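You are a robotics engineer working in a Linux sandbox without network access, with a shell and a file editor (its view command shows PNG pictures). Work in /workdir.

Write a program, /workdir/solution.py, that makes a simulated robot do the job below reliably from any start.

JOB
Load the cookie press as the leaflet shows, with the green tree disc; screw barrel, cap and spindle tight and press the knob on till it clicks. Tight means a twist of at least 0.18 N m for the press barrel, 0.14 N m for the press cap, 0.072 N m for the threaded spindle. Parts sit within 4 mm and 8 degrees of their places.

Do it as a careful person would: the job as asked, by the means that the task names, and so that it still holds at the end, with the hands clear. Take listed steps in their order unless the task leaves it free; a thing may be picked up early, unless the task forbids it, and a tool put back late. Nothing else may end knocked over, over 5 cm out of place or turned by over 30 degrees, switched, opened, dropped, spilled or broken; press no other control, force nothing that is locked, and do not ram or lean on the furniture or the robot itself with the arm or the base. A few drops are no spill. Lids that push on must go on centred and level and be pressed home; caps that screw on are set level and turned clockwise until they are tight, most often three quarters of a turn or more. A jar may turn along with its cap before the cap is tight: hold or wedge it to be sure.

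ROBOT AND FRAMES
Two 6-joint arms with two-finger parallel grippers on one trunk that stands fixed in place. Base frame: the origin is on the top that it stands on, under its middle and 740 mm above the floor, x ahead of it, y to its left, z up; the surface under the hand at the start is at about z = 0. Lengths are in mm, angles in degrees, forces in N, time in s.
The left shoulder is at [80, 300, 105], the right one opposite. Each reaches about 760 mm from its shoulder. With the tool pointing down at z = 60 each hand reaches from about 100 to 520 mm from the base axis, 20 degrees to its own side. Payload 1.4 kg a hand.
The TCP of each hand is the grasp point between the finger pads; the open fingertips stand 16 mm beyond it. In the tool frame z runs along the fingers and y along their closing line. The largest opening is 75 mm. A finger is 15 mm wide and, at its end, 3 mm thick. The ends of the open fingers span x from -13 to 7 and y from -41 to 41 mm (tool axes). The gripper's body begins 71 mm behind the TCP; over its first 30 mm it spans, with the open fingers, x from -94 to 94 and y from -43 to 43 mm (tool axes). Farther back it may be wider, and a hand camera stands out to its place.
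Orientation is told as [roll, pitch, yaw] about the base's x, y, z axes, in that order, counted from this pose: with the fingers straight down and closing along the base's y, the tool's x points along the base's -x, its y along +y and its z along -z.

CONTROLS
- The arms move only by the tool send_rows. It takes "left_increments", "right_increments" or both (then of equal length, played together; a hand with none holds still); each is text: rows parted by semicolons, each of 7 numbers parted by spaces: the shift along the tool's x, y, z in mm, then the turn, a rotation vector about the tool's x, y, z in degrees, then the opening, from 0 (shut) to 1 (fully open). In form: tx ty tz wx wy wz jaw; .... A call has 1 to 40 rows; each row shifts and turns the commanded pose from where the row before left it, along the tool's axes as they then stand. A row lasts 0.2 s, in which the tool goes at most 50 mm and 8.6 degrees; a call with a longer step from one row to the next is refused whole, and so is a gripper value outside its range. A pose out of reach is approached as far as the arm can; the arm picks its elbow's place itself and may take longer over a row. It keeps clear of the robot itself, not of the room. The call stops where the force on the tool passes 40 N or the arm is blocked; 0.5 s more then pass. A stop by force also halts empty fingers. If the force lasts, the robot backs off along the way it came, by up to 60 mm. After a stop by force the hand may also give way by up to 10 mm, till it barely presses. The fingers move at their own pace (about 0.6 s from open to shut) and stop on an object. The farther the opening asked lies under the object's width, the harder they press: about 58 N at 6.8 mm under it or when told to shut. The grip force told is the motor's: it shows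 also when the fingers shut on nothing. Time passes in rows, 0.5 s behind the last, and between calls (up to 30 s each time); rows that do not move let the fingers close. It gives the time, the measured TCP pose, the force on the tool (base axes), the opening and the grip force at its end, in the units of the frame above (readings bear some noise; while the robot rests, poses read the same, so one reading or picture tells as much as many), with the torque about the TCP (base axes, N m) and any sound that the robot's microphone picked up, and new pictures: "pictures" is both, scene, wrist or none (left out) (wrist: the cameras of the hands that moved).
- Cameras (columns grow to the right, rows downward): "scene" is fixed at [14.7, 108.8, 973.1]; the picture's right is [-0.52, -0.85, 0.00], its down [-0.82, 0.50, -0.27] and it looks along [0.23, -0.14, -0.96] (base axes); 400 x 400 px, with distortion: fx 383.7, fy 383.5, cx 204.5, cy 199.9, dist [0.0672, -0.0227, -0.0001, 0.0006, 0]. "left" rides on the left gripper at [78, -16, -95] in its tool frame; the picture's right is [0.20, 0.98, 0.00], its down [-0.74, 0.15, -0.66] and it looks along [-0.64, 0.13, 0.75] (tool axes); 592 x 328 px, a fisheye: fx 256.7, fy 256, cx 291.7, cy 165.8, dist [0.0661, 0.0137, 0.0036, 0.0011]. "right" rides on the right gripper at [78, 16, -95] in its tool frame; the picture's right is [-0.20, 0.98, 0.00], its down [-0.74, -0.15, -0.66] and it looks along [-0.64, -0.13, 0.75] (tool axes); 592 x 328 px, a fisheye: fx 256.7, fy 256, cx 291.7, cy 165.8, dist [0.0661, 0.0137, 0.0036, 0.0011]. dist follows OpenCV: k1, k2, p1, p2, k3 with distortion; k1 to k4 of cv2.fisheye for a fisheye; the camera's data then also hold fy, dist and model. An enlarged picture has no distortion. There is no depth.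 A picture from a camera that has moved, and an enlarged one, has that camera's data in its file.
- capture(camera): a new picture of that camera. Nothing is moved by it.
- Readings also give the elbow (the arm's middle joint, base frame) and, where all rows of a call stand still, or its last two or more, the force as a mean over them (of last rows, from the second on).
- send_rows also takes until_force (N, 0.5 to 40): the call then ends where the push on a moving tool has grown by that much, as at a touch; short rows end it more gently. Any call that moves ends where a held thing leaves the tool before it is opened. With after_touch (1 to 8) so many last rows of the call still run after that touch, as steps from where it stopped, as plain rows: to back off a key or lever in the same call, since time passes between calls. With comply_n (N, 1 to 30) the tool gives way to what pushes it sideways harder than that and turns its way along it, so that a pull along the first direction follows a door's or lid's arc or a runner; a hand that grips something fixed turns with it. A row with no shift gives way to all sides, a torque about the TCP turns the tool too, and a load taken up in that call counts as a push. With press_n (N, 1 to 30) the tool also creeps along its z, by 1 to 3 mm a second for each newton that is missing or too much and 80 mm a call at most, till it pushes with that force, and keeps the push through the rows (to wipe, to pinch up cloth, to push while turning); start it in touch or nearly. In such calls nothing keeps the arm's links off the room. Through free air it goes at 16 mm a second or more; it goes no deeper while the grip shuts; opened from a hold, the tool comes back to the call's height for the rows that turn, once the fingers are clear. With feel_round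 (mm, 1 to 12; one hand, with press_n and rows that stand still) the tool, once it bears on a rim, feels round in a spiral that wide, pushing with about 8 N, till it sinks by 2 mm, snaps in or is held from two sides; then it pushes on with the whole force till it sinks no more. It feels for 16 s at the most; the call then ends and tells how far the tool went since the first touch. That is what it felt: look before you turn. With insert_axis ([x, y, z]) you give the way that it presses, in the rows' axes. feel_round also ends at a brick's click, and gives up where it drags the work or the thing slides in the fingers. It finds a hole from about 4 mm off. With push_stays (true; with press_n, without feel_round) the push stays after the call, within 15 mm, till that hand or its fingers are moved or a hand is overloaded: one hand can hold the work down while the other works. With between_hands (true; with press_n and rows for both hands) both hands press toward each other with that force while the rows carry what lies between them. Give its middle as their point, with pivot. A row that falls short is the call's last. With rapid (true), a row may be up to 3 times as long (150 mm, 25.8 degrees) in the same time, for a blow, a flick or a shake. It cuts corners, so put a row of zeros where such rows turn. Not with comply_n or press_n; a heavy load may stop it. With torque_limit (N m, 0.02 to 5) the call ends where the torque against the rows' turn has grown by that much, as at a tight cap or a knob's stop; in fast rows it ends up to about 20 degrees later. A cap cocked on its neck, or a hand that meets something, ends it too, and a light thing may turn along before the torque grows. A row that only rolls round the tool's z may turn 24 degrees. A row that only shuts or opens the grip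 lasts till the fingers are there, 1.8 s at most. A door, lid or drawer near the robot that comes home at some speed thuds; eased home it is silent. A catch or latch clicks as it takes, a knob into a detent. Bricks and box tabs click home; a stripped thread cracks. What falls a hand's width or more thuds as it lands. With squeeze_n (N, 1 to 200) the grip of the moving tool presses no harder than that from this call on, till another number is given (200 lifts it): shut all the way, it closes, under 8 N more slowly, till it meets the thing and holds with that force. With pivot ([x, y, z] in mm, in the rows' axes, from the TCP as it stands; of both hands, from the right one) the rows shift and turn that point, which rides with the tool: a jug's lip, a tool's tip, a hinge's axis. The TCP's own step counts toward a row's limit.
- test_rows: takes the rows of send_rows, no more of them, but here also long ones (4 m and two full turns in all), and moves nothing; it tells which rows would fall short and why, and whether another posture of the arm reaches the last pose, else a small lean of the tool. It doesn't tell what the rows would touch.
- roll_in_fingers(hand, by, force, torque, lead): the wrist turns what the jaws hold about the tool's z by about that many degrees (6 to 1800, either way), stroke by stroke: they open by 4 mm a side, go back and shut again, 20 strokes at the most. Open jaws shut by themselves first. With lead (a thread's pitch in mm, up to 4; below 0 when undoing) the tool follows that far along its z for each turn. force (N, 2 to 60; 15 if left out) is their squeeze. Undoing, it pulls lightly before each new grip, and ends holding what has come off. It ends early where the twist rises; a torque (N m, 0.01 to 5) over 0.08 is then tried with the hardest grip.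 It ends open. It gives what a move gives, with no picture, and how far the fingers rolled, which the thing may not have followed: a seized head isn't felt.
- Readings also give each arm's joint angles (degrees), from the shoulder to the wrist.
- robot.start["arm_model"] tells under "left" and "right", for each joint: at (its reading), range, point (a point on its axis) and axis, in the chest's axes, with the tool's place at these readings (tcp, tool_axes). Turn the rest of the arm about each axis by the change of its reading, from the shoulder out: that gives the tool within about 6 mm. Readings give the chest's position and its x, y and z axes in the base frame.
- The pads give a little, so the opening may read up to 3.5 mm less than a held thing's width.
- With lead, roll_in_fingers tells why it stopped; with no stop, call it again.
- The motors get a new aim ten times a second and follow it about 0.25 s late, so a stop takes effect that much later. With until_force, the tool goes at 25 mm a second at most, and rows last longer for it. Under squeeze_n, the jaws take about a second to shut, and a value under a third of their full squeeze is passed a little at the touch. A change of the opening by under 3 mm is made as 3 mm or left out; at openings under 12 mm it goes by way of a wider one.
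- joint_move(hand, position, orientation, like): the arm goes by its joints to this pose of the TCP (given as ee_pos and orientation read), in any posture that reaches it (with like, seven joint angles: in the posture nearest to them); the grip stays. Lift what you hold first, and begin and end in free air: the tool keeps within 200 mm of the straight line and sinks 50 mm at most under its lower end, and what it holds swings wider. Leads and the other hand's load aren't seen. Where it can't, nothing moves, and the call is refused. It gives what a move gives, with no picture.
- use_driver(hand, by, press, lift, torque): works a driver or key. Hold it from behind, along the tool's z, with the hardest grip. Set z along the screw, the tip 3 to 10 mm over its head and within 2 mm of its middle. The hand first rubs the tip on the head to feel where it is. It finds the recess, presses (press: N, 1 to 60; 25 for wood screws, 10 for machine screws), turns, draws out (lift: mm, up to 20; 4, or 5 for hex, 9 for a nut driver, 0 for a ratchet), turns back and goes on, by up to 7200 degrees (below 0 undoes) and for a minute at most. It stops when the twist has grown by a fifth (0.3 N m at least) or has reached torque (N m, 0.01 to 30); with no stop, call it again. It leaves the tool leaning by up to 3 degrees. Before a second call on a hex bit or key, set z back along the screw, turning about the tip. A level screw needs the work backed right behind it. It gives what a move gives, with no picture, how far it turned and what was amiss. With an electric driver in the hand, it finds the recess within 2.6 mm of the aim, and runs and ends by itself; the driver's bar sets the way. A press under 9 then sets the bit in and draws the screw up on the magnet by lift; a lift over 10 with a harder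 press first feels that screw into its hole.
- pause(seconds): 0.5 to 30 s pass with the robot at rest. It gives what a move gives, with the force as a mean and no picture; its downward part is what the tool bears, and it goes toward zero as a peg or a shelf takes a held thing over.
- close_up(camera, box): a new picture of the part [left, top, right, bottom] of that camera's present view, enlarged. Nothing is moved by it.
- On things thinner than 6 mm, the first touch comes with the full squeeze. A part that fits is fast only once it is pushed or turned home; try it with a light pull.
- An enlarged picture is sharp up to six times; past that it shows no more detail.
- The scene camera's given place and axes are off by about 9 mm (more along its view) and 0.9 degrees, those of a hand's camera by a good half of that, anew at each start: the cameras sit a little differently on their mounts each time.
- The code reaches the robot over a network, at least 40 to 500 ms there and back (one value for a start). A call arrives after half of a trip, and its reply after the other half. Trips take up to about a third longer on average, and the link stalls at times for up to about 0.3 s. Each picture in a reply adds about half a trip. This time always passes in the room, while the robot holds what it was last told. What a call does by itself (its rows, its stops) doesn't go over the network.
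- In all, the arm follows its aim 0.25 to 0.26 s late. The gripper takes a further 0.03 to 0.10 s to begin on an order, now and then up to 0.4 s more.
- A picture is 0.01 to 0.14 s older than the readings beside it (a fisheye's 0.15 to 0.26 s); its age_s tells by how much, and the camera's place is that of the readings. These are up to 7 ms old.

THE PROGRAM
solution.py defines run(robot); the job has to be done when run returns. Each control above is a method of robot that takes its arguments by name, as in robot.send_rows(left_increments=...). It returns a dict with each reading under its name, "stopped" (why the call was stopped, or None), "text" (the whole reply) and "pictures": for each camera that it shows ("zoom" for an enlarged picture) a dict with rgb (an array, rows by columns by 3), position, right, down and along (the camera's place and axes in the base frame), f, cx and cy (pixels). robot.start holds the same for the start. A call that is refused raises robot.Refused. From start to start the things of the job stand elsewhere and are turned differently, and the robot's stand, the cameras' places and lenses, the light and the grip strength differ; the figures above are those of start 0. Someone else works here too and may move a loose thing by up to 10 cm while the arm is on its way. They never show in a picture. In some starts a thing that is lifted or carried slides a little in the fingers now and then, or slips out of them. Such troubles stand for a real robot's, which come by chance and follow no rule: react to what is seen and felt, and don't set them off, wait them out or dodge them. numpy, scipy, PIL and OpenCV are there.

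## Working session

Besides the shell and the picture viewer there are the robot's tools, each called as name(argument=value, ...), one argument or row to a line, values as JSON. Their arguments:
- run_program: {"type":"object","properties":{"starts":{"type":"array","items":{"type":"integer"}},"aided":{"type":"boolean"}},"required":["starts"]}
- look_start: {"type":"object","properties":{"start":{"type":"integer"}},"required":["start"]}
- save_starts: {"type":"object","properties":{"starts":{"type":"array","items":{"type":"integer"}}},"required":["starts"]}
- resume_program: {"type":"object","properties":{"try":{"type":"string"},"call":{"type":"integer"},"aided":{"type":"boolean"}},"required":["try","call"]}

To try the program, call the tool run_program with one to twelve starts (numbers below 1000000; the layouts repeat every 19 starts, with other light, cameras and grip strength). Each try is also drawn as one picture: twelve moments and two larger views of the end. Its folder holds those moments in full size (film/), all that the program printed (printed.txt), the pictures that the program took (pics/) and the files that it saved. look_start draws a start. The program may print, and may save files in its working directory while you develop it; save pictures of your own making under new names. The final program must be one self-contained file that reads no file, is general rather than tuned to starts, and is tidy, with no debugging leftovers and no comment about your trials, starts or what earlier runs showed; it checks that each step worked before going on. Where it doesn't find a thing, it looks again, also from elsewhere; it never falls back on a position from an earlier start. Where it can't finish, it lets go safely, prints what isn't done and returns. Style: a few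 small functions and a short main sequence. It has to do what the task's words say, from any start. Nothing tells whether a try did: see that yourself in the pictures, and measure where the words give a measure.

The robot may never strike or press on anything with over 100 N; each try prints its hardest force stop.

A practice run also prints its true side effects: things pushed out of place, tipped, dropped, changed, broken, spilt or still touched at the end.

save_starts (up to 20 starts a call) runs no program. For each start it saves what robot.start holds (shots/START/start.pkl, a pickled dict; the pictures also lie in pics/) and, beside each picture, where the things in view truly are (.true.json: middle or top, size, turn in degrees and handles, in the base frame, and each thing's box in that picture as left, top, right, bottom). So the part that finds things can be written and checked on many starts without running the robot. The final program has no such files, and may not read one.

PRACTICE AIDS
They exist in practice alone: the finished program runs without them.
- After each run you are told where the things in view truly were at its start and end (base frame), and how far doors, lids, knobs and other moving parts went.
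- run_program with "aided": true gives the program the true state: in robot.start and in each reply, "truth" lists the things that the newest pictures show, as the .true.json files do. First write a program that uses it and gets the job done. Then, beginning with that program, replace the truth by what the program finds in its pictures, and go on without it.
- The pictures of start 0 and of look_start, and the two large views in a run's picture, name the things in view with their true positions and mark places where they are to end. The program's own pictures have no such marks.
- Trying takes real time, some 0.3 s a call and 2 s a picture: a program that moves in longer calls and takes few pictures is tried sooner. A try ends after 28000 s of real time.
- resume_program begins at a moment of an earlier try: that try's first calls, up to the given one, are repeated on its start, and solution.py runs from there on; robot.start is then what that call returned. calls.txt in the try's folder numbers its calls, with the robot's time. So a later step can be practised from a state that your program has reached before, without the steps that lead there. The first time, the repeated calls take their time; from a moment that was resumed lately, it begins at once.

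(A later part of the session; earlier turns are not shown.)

View /workdir/tmp/m.png

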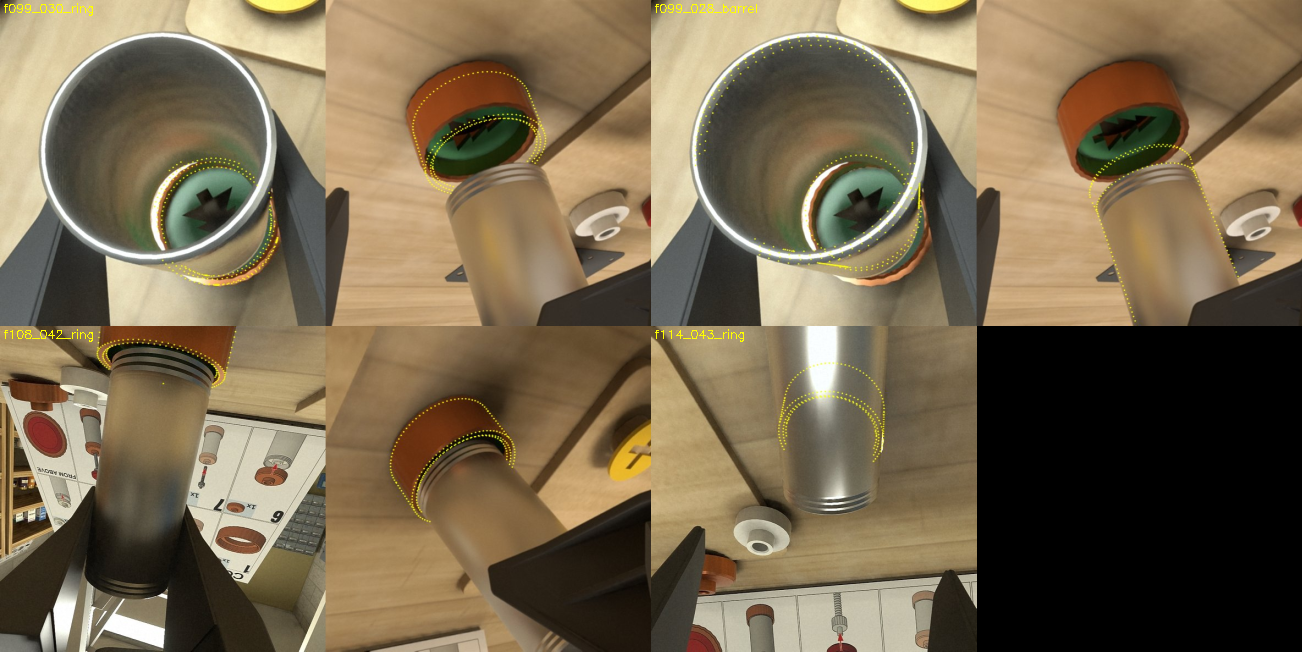

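```bash
cd /workdir; wc -l src/*.py core.py; cat build.sh; cat src/a_geom.py src/a_parts.py src/b_cam.py
```

```text
   148 src/a_geom.py
   206 src/a_parts.py
    82 src/b_cam.py
    93 src/c_calib.py
   221 src/d_arm.py
    94 src/e_fit.py
   171 src/f_find.py
    83 src/m_survey.py
   141 src/n_look.py
   315 src/p_hands.py
    94 src/q_screw.py
    63 src/z_main.py
  1711 core.py
  3422 total
cat /workdir/src/*.py > /workdir/core.py
"""Loads a cookie press with two arms, as its leaflet shows.

The hand cameras first calibrate the arms and survey the table. Every part is round, so its
place is found by fitting its turned outline to the edges in a picture. Lengths are in mm,
angles in degrees, poses are 4 x 4 matrices in the base frame.
"""
import itertools
from collections import namedtuple
from functools import cached_property

import cv2
import numpy as np
from scipy import ndimage
from scipy.spatial.distance import cdist
from scipy.spatial.transform import Rotation

X, Y, UP = np.eye(3)
HANGING = np.diag([-1.0, 1.0, -1.0])    # the tool's axes with the fingers straight down
YAWS = np.arange(-180, 180, 6.0)


class Trouble(Exception):
    """A step did not work."""


class Missing(Trouble):
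    """A thing is not where it was last seen."""

    def __init__(self, name):
        super().__init__(f"the {name} is not where it should be")
        self.name = name


# ---------------------------------------------------------------- geometry

def norm(v):
    return np.linalg.norm(v, axis=-1)


def unit(v):
    return v / (norm(v)[..., None] + 1e-12)


def turn(vector):
    matrix = Rotation.from_rotvec(np.reshape(vector, (-1, 3)), degrees=True).as_matrix()
    return matrix.reshape(np.shape(vector) + (3,))


def turn_of(matrix):
    return Rotation.from_matrix(matrix.reshape(-1, 3, 3)).as_rotvec(degrees=True).reshape(matrix.shape[:-1])


def angle(a, b):
    return np.degrees(np.arctan2(norm(np.cross(a, b)), np.sum(a * b, -1)))


def pose(point=(0, 0, 0), axes=np.eye(3)):
    point = np.asarray(point, float)
    out = np.zeros(np.broadcast_shapes(point.shape[:-1], axes.shape[:-2]) + (4, 4))
    out[..., :3, :3], out[..., :3, 3], out[..., 3, 3] = axes, point, 1
    return out


def carry(frame, points):
    """Points given in a frame, told in the frame that it stands in."""
    return points @ np.swapaxes(frame[..., :3, :3], -1, -2) + (
        frame[:3, 3] if frame.ndim == 2 else frame[..., None, :3, 3])


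def swing(point, vector):
    """The motion that turns by a rotation vector about a point."""
    axes = turn(vector)
    return pose(point - axes @ point, axes)


def lifted(frame, by):
    return pose(np.multiply.outer(by, UP)) @ frame


def backed(tool, by):
    return tool @ pose(-by * UP)


def spun(frame, yaws):
    return frame @ pose(axes=turn(np.multiply.outer(yaws, UP)))


def across(axis):
    """Two directions square to an axis and to each other."""
    u = unit(np.cross(Y if abs(axis[1]) < 0.9 else UP, axis))
    return u, np.cross(axis, u)


def grid(*ranges):
    """All combinations of values, as one array for each range."""
    return np.reshape(np.meshgrid(*ranges), (len(ranges), -1))


def facing(yaw, pitch=0.0, lean=0.0):
    """Tool axes: the fingers point down, then out by pitch and aside by lean, toward yaw."""
    outer = np.multiply.outer
    return turn(outer(yaw, UP)) @ turn(outer(lean, X)) @ turn(outer(pitch, -Y)) @ HANGING


class Linkage:
    """An arm's kinematics, for many postures at once."""
    JOINTS = [0, 1, 3, 4, 5, 6]

    def __init__(self, model, chest):
        self.home, self.limits, points, axes = (
            np.array(model[key])[self.JOINTS] for key in ("at", "range", "point", "axis"))
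        self.points, self.axes = points + chest, unit(axes)
        self.tool = pose(np.add(model["tcp"], chest), turn(turn_of(np.array(model["tool_axes"]).T)))

    def forward(self, q):
        """The tool's pose, and a point on each joint's axis with its direction."""
        frame, points, axes = np.eye(4), [], []
        for j in range(6):
            frame = frame @ swing(self.points[j], (q[..., j, None] - self.home[j]) * self.axes[j])
            axes.append(frame[..., :3, :3] @ self.axes[j])
            points.append(frame[..., :3, :3] @ self.points[j] + frame[..., :3, 3])
        return frame @ self.tool, np.stack(points, -2), np.stack(axes, -2)

    def inverse(self, goal):
        """Joint angles for tool poses, and how many degrees they keep from the joints' ends."""
        q = np.zeros(goal.shape[:-2] + (6,)) + self.home
        wrist = goal[..., :3, :] @ np.linalg.solve(self.tool, np.append(self.points[5], 1))
        out = wrist - self.points[0]
        heading = np.degrees(np.arctan2(out[..., 1], out[..., 0]))
        q[..., 0] = heading * self.axes[0, 2]
        side = turn(heading[..., None] * UP) @ Y
        roll = np.arctan2(np.sum(goal[..., :3, 0] * side, -1), np.sum(goal[..., :3, 1] * side, -1))
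        q[..., 5] = -np.degrees(roll) * self.axes[5, 2]
        for _ in range(25):
            tool, points, axes = self.forward(q)
            twist = turn_of(goal[..., :3, :3] @ np.swapaxes(tool[..., :3, :3], -1, -2))
            miss = np.concatenate([goal[..., :3, 3] - tool[..., :3, 3], 3 * twist], -1)
            if norm(miss).max() < 0.01:
                break
            lever = np.radians(np.cross(axes, tool[..., None, :3, 3] - points))
            slope = np.concatenate([lever, 3 * axes], -1)
            step = np.linalg.solve(slope @ np.swapaxes(slope, -1, -2) + 0.02 * np.eye(6),
                                   slope @ miss[..., None])[..., 0]
            q = q + step * 20 / np.maximum(20, norm(step))[..., None]
        room = np.minimum(q - self.limits[:, 0], self.limits[:, 1] - q).min(-1)
        return q, np.where(norm(miss) < 0.5, room, -90.0)


# ---------------------------------------------------------------- parts

# Half sections as (radius, height) corners, counterclockwise.
SECTIONS = {
    "ring": [(20.4, 0), (27.6, 0), (27.6, 22), (25.3, 22), (24, 20.8), (24, 10), (18.7, 10)],
    "disc": [(0, 0), (23.4, 0), (23.4, 2.4), (0, 2.4)],
    "barrel": [(21, 0), (22.6, 0), (23.4, 1.5), (22.6, 9), (22.6, 96), (23.4, 103.5), (22.6, 105), (21.8, 105),
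               (21, 104.2)],
    "dough": [(0, 0), (17.3, 0), (19.3, 2), (19.3, 77), (17.3, 79), (0, 79)],
    "piston": [(0, 0), (18.9, 0), (20.35, 1.5), (20.35, 13), (9.5, 13), (9.5, 23), (6.7, 23), (5.7, 22),
               (5.7, 8), (0, 8)],
    "cap": [(24, 0), (27.7, 0), (27.7, 14), (25.6, 16), (11, 17), (11, 26), (6.6, 26), (5.4, 24.9),
            (5.4, 12), (24, 12)],
    "spindle": [(0, 0), (4.7, 0), (4.7, 82), (10.9, 82), (10.9, 96), (4, 96), (4, 107), (2.8, 108), (0, 108)],
    "knob": [(0, 0), (19, 0), (22, 3), (22, 15), (16, 21), (0, 21)],
}


# The heights of each part's foot in the finished press and where it rests when it is put in, the
# height of the rim that it has to pass, the gap over that rim at which it is lined up, and how far
# off the vertical it is best seen in the press.
Place = namedtuple("Place", "seat rest rim hover slant")
PLACES = {
    "disc": Place(10, 10, 22, 6, 20), "barrel": Place(12.4, 17.4, 22, 5, 50), "dough": Place(12.4, 12.4, 117, 6, 20),
    "piston": Place(91.4, 91.4, 117, 7, 25), "cap": Place(106, 110.5, 117, 12, 50),
    "spindle": Place(112, 128, 132, 4, 55), "knob": Place(207.5, 209.5, 220, 6, 55),
}
INNER = ("disc", "dough", "piston")


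class Part:
    """A turned body. Its frame stands at the middle of its foot, with z along its axis."""
    GRAIN, BORDER = 0.25, 4

    def __init__(self, name, section=None, frame=None):
        self.name, self.frame = name, frame
        self.level = 0.0            # the height of its foot in the press
        self.confirmed = False      # whether it was missed, and then surveyed in the same place
        self.twists = []            # what the wrist has read while screwing it
        self.dent = np.zeros(3)     # along which of its directions a grip squashes it, and by what share
        self.section = np.array(SECTIONS[name.split()[-1]] if section is None else section, float)
        self.radius, self.height = self.section.max(0)
        self.limit = np.array([self.radius, self.height + self.BORDER]) + self.BORDER
        solid = np.zeros((self.limit / self.GRAIN).astype(int)[::-1] + 2, np.uint8)
        cv2.fillPoly(solid, [np.rint((self.section + [0, self.BORDER]) / self.GRAIN).astype(np.int32)], 1)
        self.field = (ndimage.distance_transform_edt(1 - solid) - ndimage.distance_transform_edt(solid)) * self.GRAIN

    @property
    def axis(self):
        return self.frame[:3, 2]

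    def at(self, height):
        return self.frame[:3, 3] + height * self.axis

    @property
    def middle(self):
        return self.at(self.height / 2)

    @property
    def centre(self):
        return self.frame @ pose(self.height / 2 * UP)

    @property
    def end_for_end(self):
        return pose(self.height * UP, turn(180 * X))

    def reverse(self):
        self.frame = self.frame @ self.end_for_end

    def circle(self, radius, height):
        """Points round the axis, for one radius or many."""
        return carry(self.frame, np.multiply.outer(radius, turn(YAWS[:, None] * UP) @ X) + height * UP)

    def gap(self, points):
        """How far points lie outside of the body."""
        offset = points - self.frame[:3, 3]
        height = offset @ self.axis
        radius = np.sqrt(np.abs(np.einsum("...i,...i", offset, offset) - height ** 2))
        r, h = np.minimum(radius, self.limit[0]), np.clip(height + self.BORDER, 0, self.limit[1])
        near = self.field[(h / self.GRAIN + 0.5).astype(int), (r / self.GRAIN + 0.5).astype(int)]
        return near + np.hypot(radius - r, height + self.BORDER - h)

    def edges(self, eye, spacing):
        """Points on the creases and on the outline as seen from the eye, with the edges' directions."""
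        eye = carry(np.linalg.inv(self.frame), eye)
        points, directions = [], []
        for (r, h), (r2, h2) in zip(self.section, np.roll(self.section, -1, 0)):
            around = np.linspace(0, 2 * np.pi, int(2 * np.pi * r / spacing), endpoint=False)
            out = np.c_[np.cos(around), np.sin(around), 0 * around]
            points.append(r * out + h * UP)
            directions.append(np.cross(UP, out))
            if h == h2 or r + r2 == 0:
                continue
            grazing = (r + (eye[2] - h) * (r2 - r) / (h2 - h)) / norm(eye[:2])
            share = np.linspace(0, 1, int(abs(h2 - h) / spacing) + 2)[1:-1, None]
            for side in (-1, 1) if abs(grazing) < 1 else ():
                around = np.arctan2(eye[1], eye[0]) + side * np.arccos(grazing)
                out = np.array([np.cos(around), np.sin(around), 0])
                along = (r2 - r) * out + (h2 - h) * UP
                points.append(r * out + h * UP + share * along)
                directions.append(unit(along) + 0 * share)
        return carry(self.frame, np.concatenate(points)), np.concatenate(directions) @ self.frame[:3, :3].T

    def hides(self, points, eye):
        """Which points the body hides from the eye."""
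        toward, walked = unit(eye - points), np.full(len(points), 0.5)
        hidden = np.zeros(len(points), bool)
        for _ in range(40):
            gap = self.gap(points + walked[:, None] * toward)
            hidden |= gap < -0.4
            walked = np.minimum(walked + np.maximum(0.6 * gap, 0.2 + 0.15 * walked.clip(0, 8)), norm(eye - points))
        return hidden


def standing(point, axis=UP):
    """A frame at a point, with z along an axis."""
    return pose(point, np.column_stack([*across(axis), axis]))


def outline(parts):
    return np.concatenate([part.edges(part.middle + [300, 200, 100], 6)[0] for part in parts])


# ---------------------------------------------------------------- the hand

# A finger's cuts: the tool's z, from x, to x, and the thickness.
FINGER = np.array([(15.5, 0, 7, 3), (0, -13, 7, 6), (-25, -33, 7, 13), (-45, -56, 6, 21), (-59, -84, 5, 26),
                   (-71, -86, 4, 26)])


def finger_corners(width):
    """The corners of both fingers' cuts at an opening, in the tool's frame."""
    return np.array([[[(x, side * (width / 2 + y), z) for x in (back, front) for y in (0, thick)]
                      for z, back, front, thick in FINGER] for side in (-1, 1)])


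def hand_balls(width, side):
    """Balls that cover the hand, as x, y, z and radius in the tool's frame."""
    balls = []
    for z in (14, 9, 3, -4, -12, -22, -33, -45, -57, -66):
        back, front, thick = (np.interp(-z, -FINGER[:, 0], FINGER[:, k]) for k in (1, 2, 3))
        radius = thick / 2
        for x in np.linspace(back + radius, front - radius, int((front - back) / (thick + 4)) + 2):
            balls += [(x, sign * (width / 2 + radius), z, radius) for sign in (-1, 1)]
    balls += [(x, y, -87, 17) for x in (-79, -55, -31, -7) for y in (-36, -12, 12, 36)]
    balls += [(-44, 0, z, 36) for z in (-115, -145)]
    return np.array(balls + [(22, -5 * side, -122, 14), (54, -10 * side, -115, 14), (86, -16 * side, -106, 20)])


# ---------------------------------------------------------------- the table

BOARD, POST, TALLEST = 8, 22, 120       # the heights of the boards, the discs' posts and the loose parts
BOARD_SPAN = 205                        # how far a board may reach from a stand on it


def pillar(name, foot, radius, height):
    return Part(name, [(0, 0), (radius, 0), (radius, height), (0, height)], pose(foot))


class Table:
    """What stands where."""

    def __init__(self):
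        self.parts, self.press, self.leaflet = {}, [], None      # press: the parts put together so far
        self.floor = TALLEST        # what the hands stay above
        self.top = 0.0              # the table's height under the press, as surveyed
        self.failures = 0           # how often the present step has gone wrong
        self.stands = [pillar("post", -999 * UP, 12, POST), pillar("holder", -999 * UP, 14, 36)]
        self.fixtures = [pillar("pole", (0, 0, 0), 25, 500), pillar("pole's foot", (0, 0, 0), 55, 25),
                         pillar("left base", (65, 300, 0), 55, 150), pillar("right base", (65, -300, 0), 55, 150)]

    def seat(self, height):
        return pose(self.press[0].at(0) + np.multiply.outer(height, UP))

    def stack(self, point, height):
        """Stands the press upright, with this height of its axis at a point."""
        for part in self.press:
            part.frame = pose(point + (part.level - height) * UP)

    def shell(self, but):
        """The parts of the press that show from outside, without one."""
        return [part for part in self.press if part.name not in INNER and part is not but]

    def add(self, part, level):
        part.level, part.frame = level, self.seat(level)
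        self.press.append(part)

    def around(self, part):
        return [thing for thing in self.things([part]) if norm(thing.middle - part.middle) < 150]

    def things(self, but=()):
        return [thing for thing in (*self.parts.values(), *self.stands, *self.fixtures) if thing not in but]

    def gap(self, points, but=()):
        """How far points keep from the things on the table."""
        gap = np.full(points.shape[:-1], 70.0)
        if self.leaflet is not None:
            frame, half = self.leaflet
            beyond = np.abs((points - frame[:3, 3]) @ frame[:3, :3]) - half
            gap = np.minimum(gap, norm(np.maximum(beyond, 0)) + np.minimum(beyond.max(-1), 0))
        for thing in self.things(but):
            near = norm(points - thing.middle) < np.hypot(thing.radius, thing.height / 2) + 70
            gap[near] = np.minimum(gap[near], thing.gap(points[near]))
        return gap


# ---------------------------------------------------------------- cameras

def camera_pose(picture):
    return pose(picture["position"], turn(turn_of(np.array([picture[key] for key in ("right", "down", "along")]).T)))


class View:
    """A hand camera's picture with the posture that it was taken in."""

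    def __init__(self, arm, picture):
        self.arm, self.q, self.width, self.rgb = arm, arm.q, arm.width, picture["rgb"]
        self.focus = np.array([picture["f"], picture.get("fy", picture["f"])])
        self.centre = np.array([picture["cx"], picture["cy"]])
        self.fisheye = picture["dist"] if picture.get("model") == "fisheye" else None
        self.grain = self.focus[0] / arm.lens["f"] / 2 if self.fisheye is None else 1.0
        self.other = None       # the other arm, if its hand is in view
        self.place()

    def place(self, drift=np.eye(4)):
        self.__dict__.pop("fingers", None)
        self.tool = drift @ self.arm.links.forward(self.q + self.arm.offsets)[0]
        self.frame = self.tool @ self.arm.mount
        self.eye = self.frame[:3, 3]

    def bend(self, off_axis):
        return np.polyval(np.append(self.fisheye[::-1], 1), off_axis ** 2)

    def project(self, points):
        local = (points - self.eye) @ self.frame[:3, :3]
        side = norm(local[..., :2]) + 1e-9
        off_axis = np.arctan2(side, local[..., 2])
        if self.fisheye is None:
            radius = np.tan(np.minimum(off_axis, 1.5))
        else:
            radius = off_axis * self.bend(off_axis)
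        return self.centre + self.focus * local[..., :2] * (radius / side)[..., None]

    def rays(self, pixels):
        """Directions of sight in the camera's own axes."""
        flat = (pixels - self.centre) / self.focus
        radius = norm(flat)[..., None]
        off_axis = np.arctan(radius)
        if self.fisheye is not None:
            for _ in range(12):
                off_axis = radius / self.bend(off_axis)
        return np.concatenate([unit(flat) * np.sin(off_axis), np.cos(off_axis)], -1)

    def inside(self, pixels, border=2):
        return np.all((pixels > border) & (pixels < np.array(self.rgb.shape[1::-1]) - 1 - border), -1)

    @cached_property
    def fingers(self):
        """The pixels that the fingers cover."""
        mask = np.zeros(self.rgb.shape[:2], np.uint8)
        fingers = list(carry(self.tool, finger_corners(self.width + 1.5)))
        if self.other:
            both = carry(self.other.tool, finger_corners(self.other.width))
            fingers.append(min(both, key=lambda cuts: norm(cuts[0, 0] - self.eye)))
        for cuts in self.project(np.array(fingers)):
            for lower, upper in zip(cuts, cuts[1:]):
                corners = np.concatenate([lower, upper]).clip(-9000, 9000)
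                cv2.fillConvexPoly(mask, cv2.convexHull(corners.astype(np.int32)), 1)
        return ndimage.distance_transform_edt(1 - mask) < 0.012 * self.focus[0] if mask.any() else mask > 0

    def clear(self, pixels):
        """Which pixels lie in the picture and beside the fingers."""
        inside = self.inside(pixels)
        columns, rows = np.moveaxis(np.where(inside[..., None], pixels + 0.5, 0).astype(int), -1, 0)
        return inside & ~self.fingers[rows, columns]

    @cached_property
    def tones(self):
        """Brightness and two hues, on scales that shade and colour cast only shift."""
        red, green, blue = np.moveaxis(np.log(self.rgb + np.float32(12)), -1, 0)
        return np.stack([(red + green + blue) / 3, 1.5 * (red - green), 1.2 * (green - blue)], -1)

    def slopes(self, blur):
        """The tones' steps to the right and downward, at a blur in pixels."""
        smooth = cv2.GaussianBlur(self.tones, (0, 0), blur) * np.float32(2.5 * blur / 8)
        return cv2.Sobel(smooth, -1, 1, 0), cv2.Sobel(smooth, -1, 0, 1)
```

```bash
cd /workdir; cat src/c_calib.py src/d_arm.py
```

```text
# ---------------------------------------------------------------- calibration

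FINGERTIPS = np.array([[5.3, -38.6, 15.0], [5.3, 38.6, 15.0]])     # open, in the tool's frame


def matched_rays(views):
    """For pairs of views, the rays to the features that both show."""
    sift, matcher = cv2.SIFT_create(900, contrastThreshold=0.015), cv2.BFMatcher()
    features = []
    for view in views:
        points, looks = sift.detectAndCompute(cv2.cvtColor(view.rgb, cv2.COLOR_RGB2GRAY), None)
        features.append((view.rays(np.array([p.pt for p in points]) - 0.25), looks))
    for i, j in itertools.combinations(range(len(views)), 2):
        pairs = [(m.queryIdx, m.trainIdx) for m, rival in matcher.knnMatch(features[i][1], features[j][1], k=2)
                 if m.distance < 0.72 * rival.distance]
        pairs = np.array(pairs, int).reshape(-1, 2)
        a, b = features[i][0][pairs[:, 0]], features[j][0][pairs[:, 1]]
        moved = angle(a, b) > 1
        if moved.sum() >= 15:
            yield i, j, a[moved], b[moved]


def fingertip_rays(views):
    """Rays to the tips of the open fingers, which stay dark and in place while the hand moves."""
    view, zoom = views[0], 4
    grey = np.percentile([v.rgb[..., 0] for v in views], 75, axis=0).astype(np.float32)
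    grey = cv2.resize(grey, None, fx=zoom, fy=zoom, interpolation=cv2.INTER_CUBIC)
    rays = []
    for tip in FINGERTIPS:
        end, root = view.project(carry(view.tool, np.array([tip, tip - 15 * UP])))
        corner = ((end - 40) * zoom).astype(int)
        patch = grey[corner[1]:corner[1] + 80 * zoom, corner[0]:corner[0] + 80 * zoom]
        dark = patch < (np.percentile(patch, 4) + np.median(patch)) / 2
        labels = ndimage.label(dark)[0]
        finger = labels == np.bincount(labels[-1][labels[-1] > 0], minlength=1).argmax()
        pixels = (np.argwhere(finger)[:, ::-1] + corner + 0.5) / zoom - 0.5
        reach = pixels @ unit(end - root)
        rays.append(view.rays(pixels[reach > reach.max() - 1.2].mean(0)))
    return np.array(rays)


def calibrate(arms, views):
    """Finds each arm's joint offsets and camera mount, such that all views agree.

    The unknowns are six offsets and six mount errors an arm, and each view's play in the joints.
    """
    pairs = list(matched_rays(views))
    if len(pairs) < 2 * len(views):
        raise Trouble("the hand cameras show too little to calibrate the arms by")
    tips = [fingertip_rays([v for v in views if v.arm is arm]) for arm in arms]
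    mounts = [arm.mount for arm in arms]
    spread = np.concatenate([[1.5, 0.7, 1, 2.5, 2.5, 2.5, 5, 5, 5, 0.5, 0.5, 0.5]] * len(arms)
                            + [[0.12, 0.08, 0.1, 0.2, 0.2, 0.2]] * len(views))
    owner = [arms.index(view.arm) for view in views]
    columns = [np.r_[12 * k:12 * k + 12, 12 * len(arms) + 6 * i + np.arange(6)] for i, k in enumerate(owner)]

    def mount(k, x):
        return pose(mounts[k][:3, 3] + x[..., 6:9], turn(x[..., 9:12]) @ mounts[k][:3, :3])

    def nudged(x):
        return x + 1e-3 * np.eye(len(x) + 1, len(x), -1)

    def add(where, misses, tolerance, weight):
        slope = (misses[1:] - misses[0]) / 1e-3
        weighted = slope * weight / (1 + (misses[0] / tolerance) ** 2) ** 2
        np.add.at(curvature, np.ix_(where, where), weighted @ slope.T)
        np.add.at(gradient, where, weighted @ misses[0])

    x = np.zeros(len(spread))
    for tolerance in np.r_[np.geomspace(4, 0.2, 12), 0.2, 0.2]:
        curvature, gradient = np.diag(spread ** -2), x / spread ** 2
        frames = []
        for view, k, where in zip(views, owner, columns):
            y = nudged(x[where])
            frames.append(view.arm.links.forward(view.q + y[:, :6] + y[:, 12:])[0] @ mount(k, y))
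        for i, j, a, b in pairs:
            one, other = frames[i][np.r_[0:19, [0] * 18]], frames[j][np.r_[[0] * 19, 1:19]]
            base = unit(other[:, None, :3, 3] - one[:, None, :3, 3])
            a, b = a @ np.swapaxes(one[:, :3, :3], 1, 2), b @ np.swapaxes(other[:, :3, :3], 1, 2)
            gap = np.sum(np.cross(a, b) * base, -1) / np.hypot(norm(np.cross(a, base)), norm(np.cross(b, base)))
            add(np.r_[columns[i], columns[j]], np.degrees(gap), tolerance, 0.3 / tolerance ** 2)
        for k, seen in enumerate(tips):
            where = np.arange(12 * k, 12 * k + 12)
            expected = unit(carry(np.linalg.inv(mount(k, nudged(x[where]))), FINGERTIPS))
            add(where, np.degrees(expected - seen).reshape(13, -1), 10 * tolerance, 40)
        x -= np.linalg.solve(curvature, gradient)
    for k, arm in enumerate(arms):
        arm.offsets, arm.mount = x[12 * k:12 * k + 6], mount(k, x[12 * k:12 * k + 12])
    for i, view in enumerate(views):
        view.q = view.q + x[columns[i][12:]]
        view.place()


# ---------------------------------------------------------------- arms

STIFFNESS = np.array([350, 350, 350, 10, 10, 10])           # of the joints, N m a radian
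FRICTION = np.array([0.07, 0.23, 0.19, 0.4, 0.48, 0.52])    # how far a moving joint trails its motor
WOBBLE = np.outer(np.repeat([*np.geomspace(2, 0.5, 12) * (-1) ** np.arange(12), 0], 2), FRICTION)
OPEN, FOREARM = 75, 45      # the widest opening, and the forearm's radius


class Arm:
    """One arm. Its poses are true ones: the joint offsets are taken off on the way to the motors."""

    def __init__(self, robot, name, table):
        self.robot, self.name, self.table, self.side = robot, name, table, 1 if name == "left" else -1
        self.links = Linkage(robot.start["arm_model"][name], np.array(robot.start["chest position"]))
        self.offsets, self.lead = np.zeros((2, 6))
        self.opening, self.parked, self.clicked = OPEN, False, False
        self.load = self.hold = None        # the held part and its frame in the tool's
        self.grasp = self.source = None     # the grip's width on it, and its frame where it was taken
        self.shun = None                    # balls round the other arm, while that is close by
        self.read(robot.start)
        self.order, self.goal, self.lens = self.reading, self.q, robot.start["pictures"][name]
        self.mount = self.told_mount = np.linalg.inv(self.reading) @ camera_pose(self.lens)

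    def read(self, reply):
        def value(key):
            return np.array(reply[f"{self.name}_{key}"])
        axes = Rotation.from_euler("xyz", value("orientation"), degrees=True).as_matrix() @ HANGING
        self.reply, self.width, self.moment = reply, float(value("grip_width")), value("moment")
        self.force = value("mean force" if f"{self.name}_mean force" in reply else "force")
        self.note(pose(value("ee_pos"), axes))

    def note(self, reading):
        self.reading, self.q = reading, self.links.inverse(reading)[0]
        self.tool = self.links.forward(self.q + self.offsets)[0]
        if self.load:
            self.load.frame = self.tool @ self.hold

    @property
    def aim(self):
        """Where the tool is meant to be."""
        return self.links.forward(self.goal + self.offsets)[0]

    @property
    def span(self):
        """The opening that the fingers need room for."""
        return max(self.width, self.opening)

    def joints(self, goals):
        """The motor angles for true poses, and their room to the joints' ends."""
        q, room = self.links.inverse(goals)
        q = q - self.offsets
        ends = np.minimum(q - self.links.limits[:, 0], self.links.limits[:, 1] - q).min(-1)
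        return q, np.where(room > -90, ends, room)

    def rows(self, postures):
        """The rows that lead through motor angles, each with the pose that it orders."""
        for order in self.links.forward(np.clip(postures, *(self.links.limits + [1, -1]).T))[0]:
            pieces = 2
            while pieces > 1:
                step = np.linalg.inv(self.order) @ order
                shift, twist = step[:3, 3], turn_of(step[:3, :3])
                pieces = int(max(norm(shift) / 45, norm(twist) / 8)) + 1
                self.order = self.order @ pose(shift / pieces, turn(twist / pieces))
                values = (*shift / pieces, *twist / pieces, self.opening / OPEN)
                yield " ".join(f"{value:.3f}" for value in values), self.order

    def send(self, postures, **options):
        """Sends motor angles as rows, and sees to it that the arm got there with its load."""
        rows, orders = zip(*self.rows(postures))
        for first in range(0, len(rows), 40):
            self.read(self.robot.send_rows(**{f"{self.name}_increments": ";".join(rows[first:first + 40])}, **options))
            self.clicked |= "snap" in self.reply["text"] or "click" in self.reply["text"]
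            short = np.linalg.inv(self.reading) @ orders[first:first + 40][-1]
            far = norm(short[:3, 3]) > 30 or norm(turn_of(short[:3, :3])) > 15
            fault = self.reply["stopped"] or (far and "out of reach" in self.reply["text"] and "out of reach")
            if fault:
                self.order, self.goal, self.lead = self.reading, self.q, np.zeros(6)
            if self.load and self.width < self.grasp - 8:
                lost, self.load = self.load, None
                raise Missing(lost.name)
            if fault:
                raise Trouble(f"the {self.name} arm was stopped ({fault})")

    def move(self, postures=(), rest=0, push=0.0, **options):
        """Follows postures, leading each joint by what friction and a downward push take from it."""
        postures = list(postures) or [self.goal]
        postures = np.array(postures + postures[-1:] * rest)
        tool, points, axes = self.links.forward(postures + self.offsets)
        torques = np.cross(axes, tool[:, None, :3, 3] - points) @ -UP * np.reshape(push, (-1, 1)) / 1000
        orders = postures + np.degrees(torques / STIFFNESS)
        for order, posture in zip(orders, postures):
            self.lead = np.where(np.abs(posture - self.goal) > 0.03, FRICTION * np.sign(posture - self.goal), self.lead)
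            order += self.lead
            self.goal = posture
        self.send(orders, **options)

    def settle(self, tolerance, tries=2):
        """Closes in on the goal. A dying wobble leaves each joint in the middle of its friction's play."""
        for _ in range(tries):
            miss = self.goal - self.q
            if norm(self.aim[:3, 3] - self.tool[:3, 3]) < tolerance and np.abs(miss).max() < 0.6 * tolerance:
                return
            sag = miss - np.clip(miss, -np.abs(self.lead), np.abs(self.lead))
            self.order = self.links.forward(self.links.inverse(self.order)[0] - 0.7 * sag)[0]
            self.lead = np.zeros(6)
            self.send(self.goal + WOBBLE)

    def paced(self, path, pace):
        """Postures along path(0..1), no farther apart than pace mm and 6 degrees."""
        tools = self.links.forward(path(np.linspace(0, 1, 13)[:, None]))[0]
        steps = np.linalg.inv(tools[:-1]) @ tools[1:]
        rows = 12 * max(norm(steps[:, :3, 3]).max() / pace, norm(turn_of(steps[:, :3, :3])).max() / 6)
        return path(np.linspace(0, 1, int(rows) + 2)[1:, None])

    def line(self, goal, pace):
        """Postures to a pose, straight in space."""
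        start = self.aim
        shift, twist = goal[:3, 3] - start[:3, 3], turn_of(goal[:3, :3] @ start[:3, :3].T)
        return self.paced(
            lambda t: self.joints(pose(start[:3, 3] + t * shift, turn(t * twist) @ start[:3, :3]))[0], pace)

    def gap(self, points, but=()):
        """How far points keep from the things on the table and from the other arm."""
        gap = self.table.gap(points, [self.load, *but])
        if self.shun is None:
            return gap
        apart = cdist(points.reshape(-1, 3), self.shun[:, :3]) - self.shun[:, 3]
        return np.minimum(gap, apart.min(-1).reshape(gap.shape))

    def forearm(self, q):
        joints = self.links.forward(q + self.offsets)[1]
        return np.concatenate([joints[..., 2:, :], (joints[..., 2:5, :] + joints[..., 3:, :]) / 2], -2)

    def outreach(self, q):
        """How far the wrist keeps ahead of the shoulder's upright axis, over which the arm would flip."""
        _, joints, axes = self.links.forward(q)
        return np.sum((joints[..., 5, :] - joints[..., 0, :]) * np.cross(axes[..., 1, :], UP), -1) - 55

    def bulk(self, sink):
        """Balls round the forearm and the hand but for its fingers' ends, with room for them to sink."""
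        balls = hand_balls(self.span, self.side)
        balls = np.r_[np.c_[carry(self.tool, balls[:, :3]), balls[:, 3]][balls[:, 3] > 9],
                      np.pad(self.forearm(self.q), ((0, 0), (0, 1)), constant_values=FOREARM)]
        return np.concatenate([balls + [0, 0, -down, 14] for down in np.linspace(0, sink, int(sink / 30) + 2)])

    def clearance(self, q, width, but=(), ground=None):
        """How far the hand, its load and the forearm keep from everything.

        With a ground under them, the fingers' ends and the load count as needing less room.
        """
        balls = hand_balls(width, self.side)
        if self.load:
            along = np.linspace(0, self.load.height, 6)[:, None, None] * UP
            rim = turn(np.arange(0, 360, 45)[:, None] * UP) @ X * self.load.radius
            balls = np.r_[balls, np.pad(carry(self.hold, (along + rim).reshape(-1, 3)), ((0, 0), (0, 1)))]
        middles = carry(self.links.forward(q + self.offsets)[0], balls[:, :3])
        ends = (balls[:, 2] > -30) & (ground is not None)
        floor = np.where(ends, (ground or 0) - 4, self.table.floor)
        gaps = np.minimum(self.gap(middles, but), middles[..., 2] - floor) - balls[:, 3]
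        return np.min([np.where(ends, 2 * gaps + 3, gaps).min(-1), self.gap(self.forearm(q)).min(-1) - FOREARM,
                       self.outreach(q)], 0)

    def ease(self, tools, width, but=(), ground=None):
        """How well the arm can stand at each pose: the least of its room in the joints and to things."""
        q, room = self.joints(tools)
        return np.minimum(room, self.clearance(q, width, but, ground)) + 0.03 * np.minimum(room, 60)

    def route(self, goal):
        """Postures that lead to a pose round everything on the table."""
        end, room = self.joints(goal)
        if room < -2:
            raise Trouble(f"the {self.name} arm can't reach there")
        ends = np.array([self.goal, end])
        share = np.linspace(0, 1, 14)[:, None]
        at_ends = self.clearance(ends, self.span)[:, None] - 2
        spread = np.linspace(0, 1, 1500)[:, None] * [25, 25, 25, 30, 25, 25]
        vias = ends.mean(0) + spread * np.random.default_rng(0).normal(size=spread.shape)
        vias = vias[np.all((vias > self.links.limits[:, 0] + 3) & (vias < self.links.limits[:, 1] - 3), -1)]
        for margin, batch in itertools.product((18, 8), np.array_split(vias, [1, *range(10, len(vias), 40)])):
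            legs = ends[:, None] + share * (batch[:, None, None] - ends[:, None])
            need = np.minimum(margin, at_ends + (2 * margin - 6) * share.T)
            free = np.all(self.clearance(legs, self.span) > need, axis=(1, 2))
            if free.any():
                stops = [ends[0], batch[free.argmax()], ends[1]]
                return np.concatenate([self.paced(lambda t: a + t * (b - a), 30) for a, b in zip(stops, stops[1:])])
        raise Trouble(f"the {self.name} arm finds no free way")

    def travel(self, goal):
        self.parked = False
        self.move(self.route(goal), rest=2)
        self.settle(3)

    def glide(self, goal, pace=8):
        self.move(self.line(goal, pace), rest=2)

    def retreat(self):
        """Backs out along the fingers till they have room to open."""
        ways = np.arange(30, 90, 10)
        tools = pose(-np.outer(ways, self.aim[:3, 2])) @ self.aim
        self.glide(tools[np.argmax(np.minimum(self.ease(tools, OPEN), 16) - ways / 20)])
        self.opening = OPEN

    def jaws(self, opening, rest=2, **options):
        self.opening = min(opening, OPEN)
        self.move(rest=rest, **options)

    def view(self, picture):
        self.note(camera_pose(picture) @ np.linalg.inv(self.told_mount))
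        return View(self, picture)

    def zoom(self, points, margin=12):
        """An enlarged picture of the part of the view that holds these points."""
        pixels = View(self, self.lens).project(points)
        middle, half = (pixels.max(0) + pixels.min(0)) / 2, np.ptp(pixels, axis=0).max() / 2 + margin
        size = np.array(self.lens["rgb"].shape[1::-1])
        half = min(max(half, 45), size.min() / 2)
        middle = np.clip(middle, half, size - half)
        box = [int(v) for v in (*(middle - half), *(middle + half))]
        return self.view(self.robot.close_up(camera=self.name, box=box)["pictures"]["zoom"])
```

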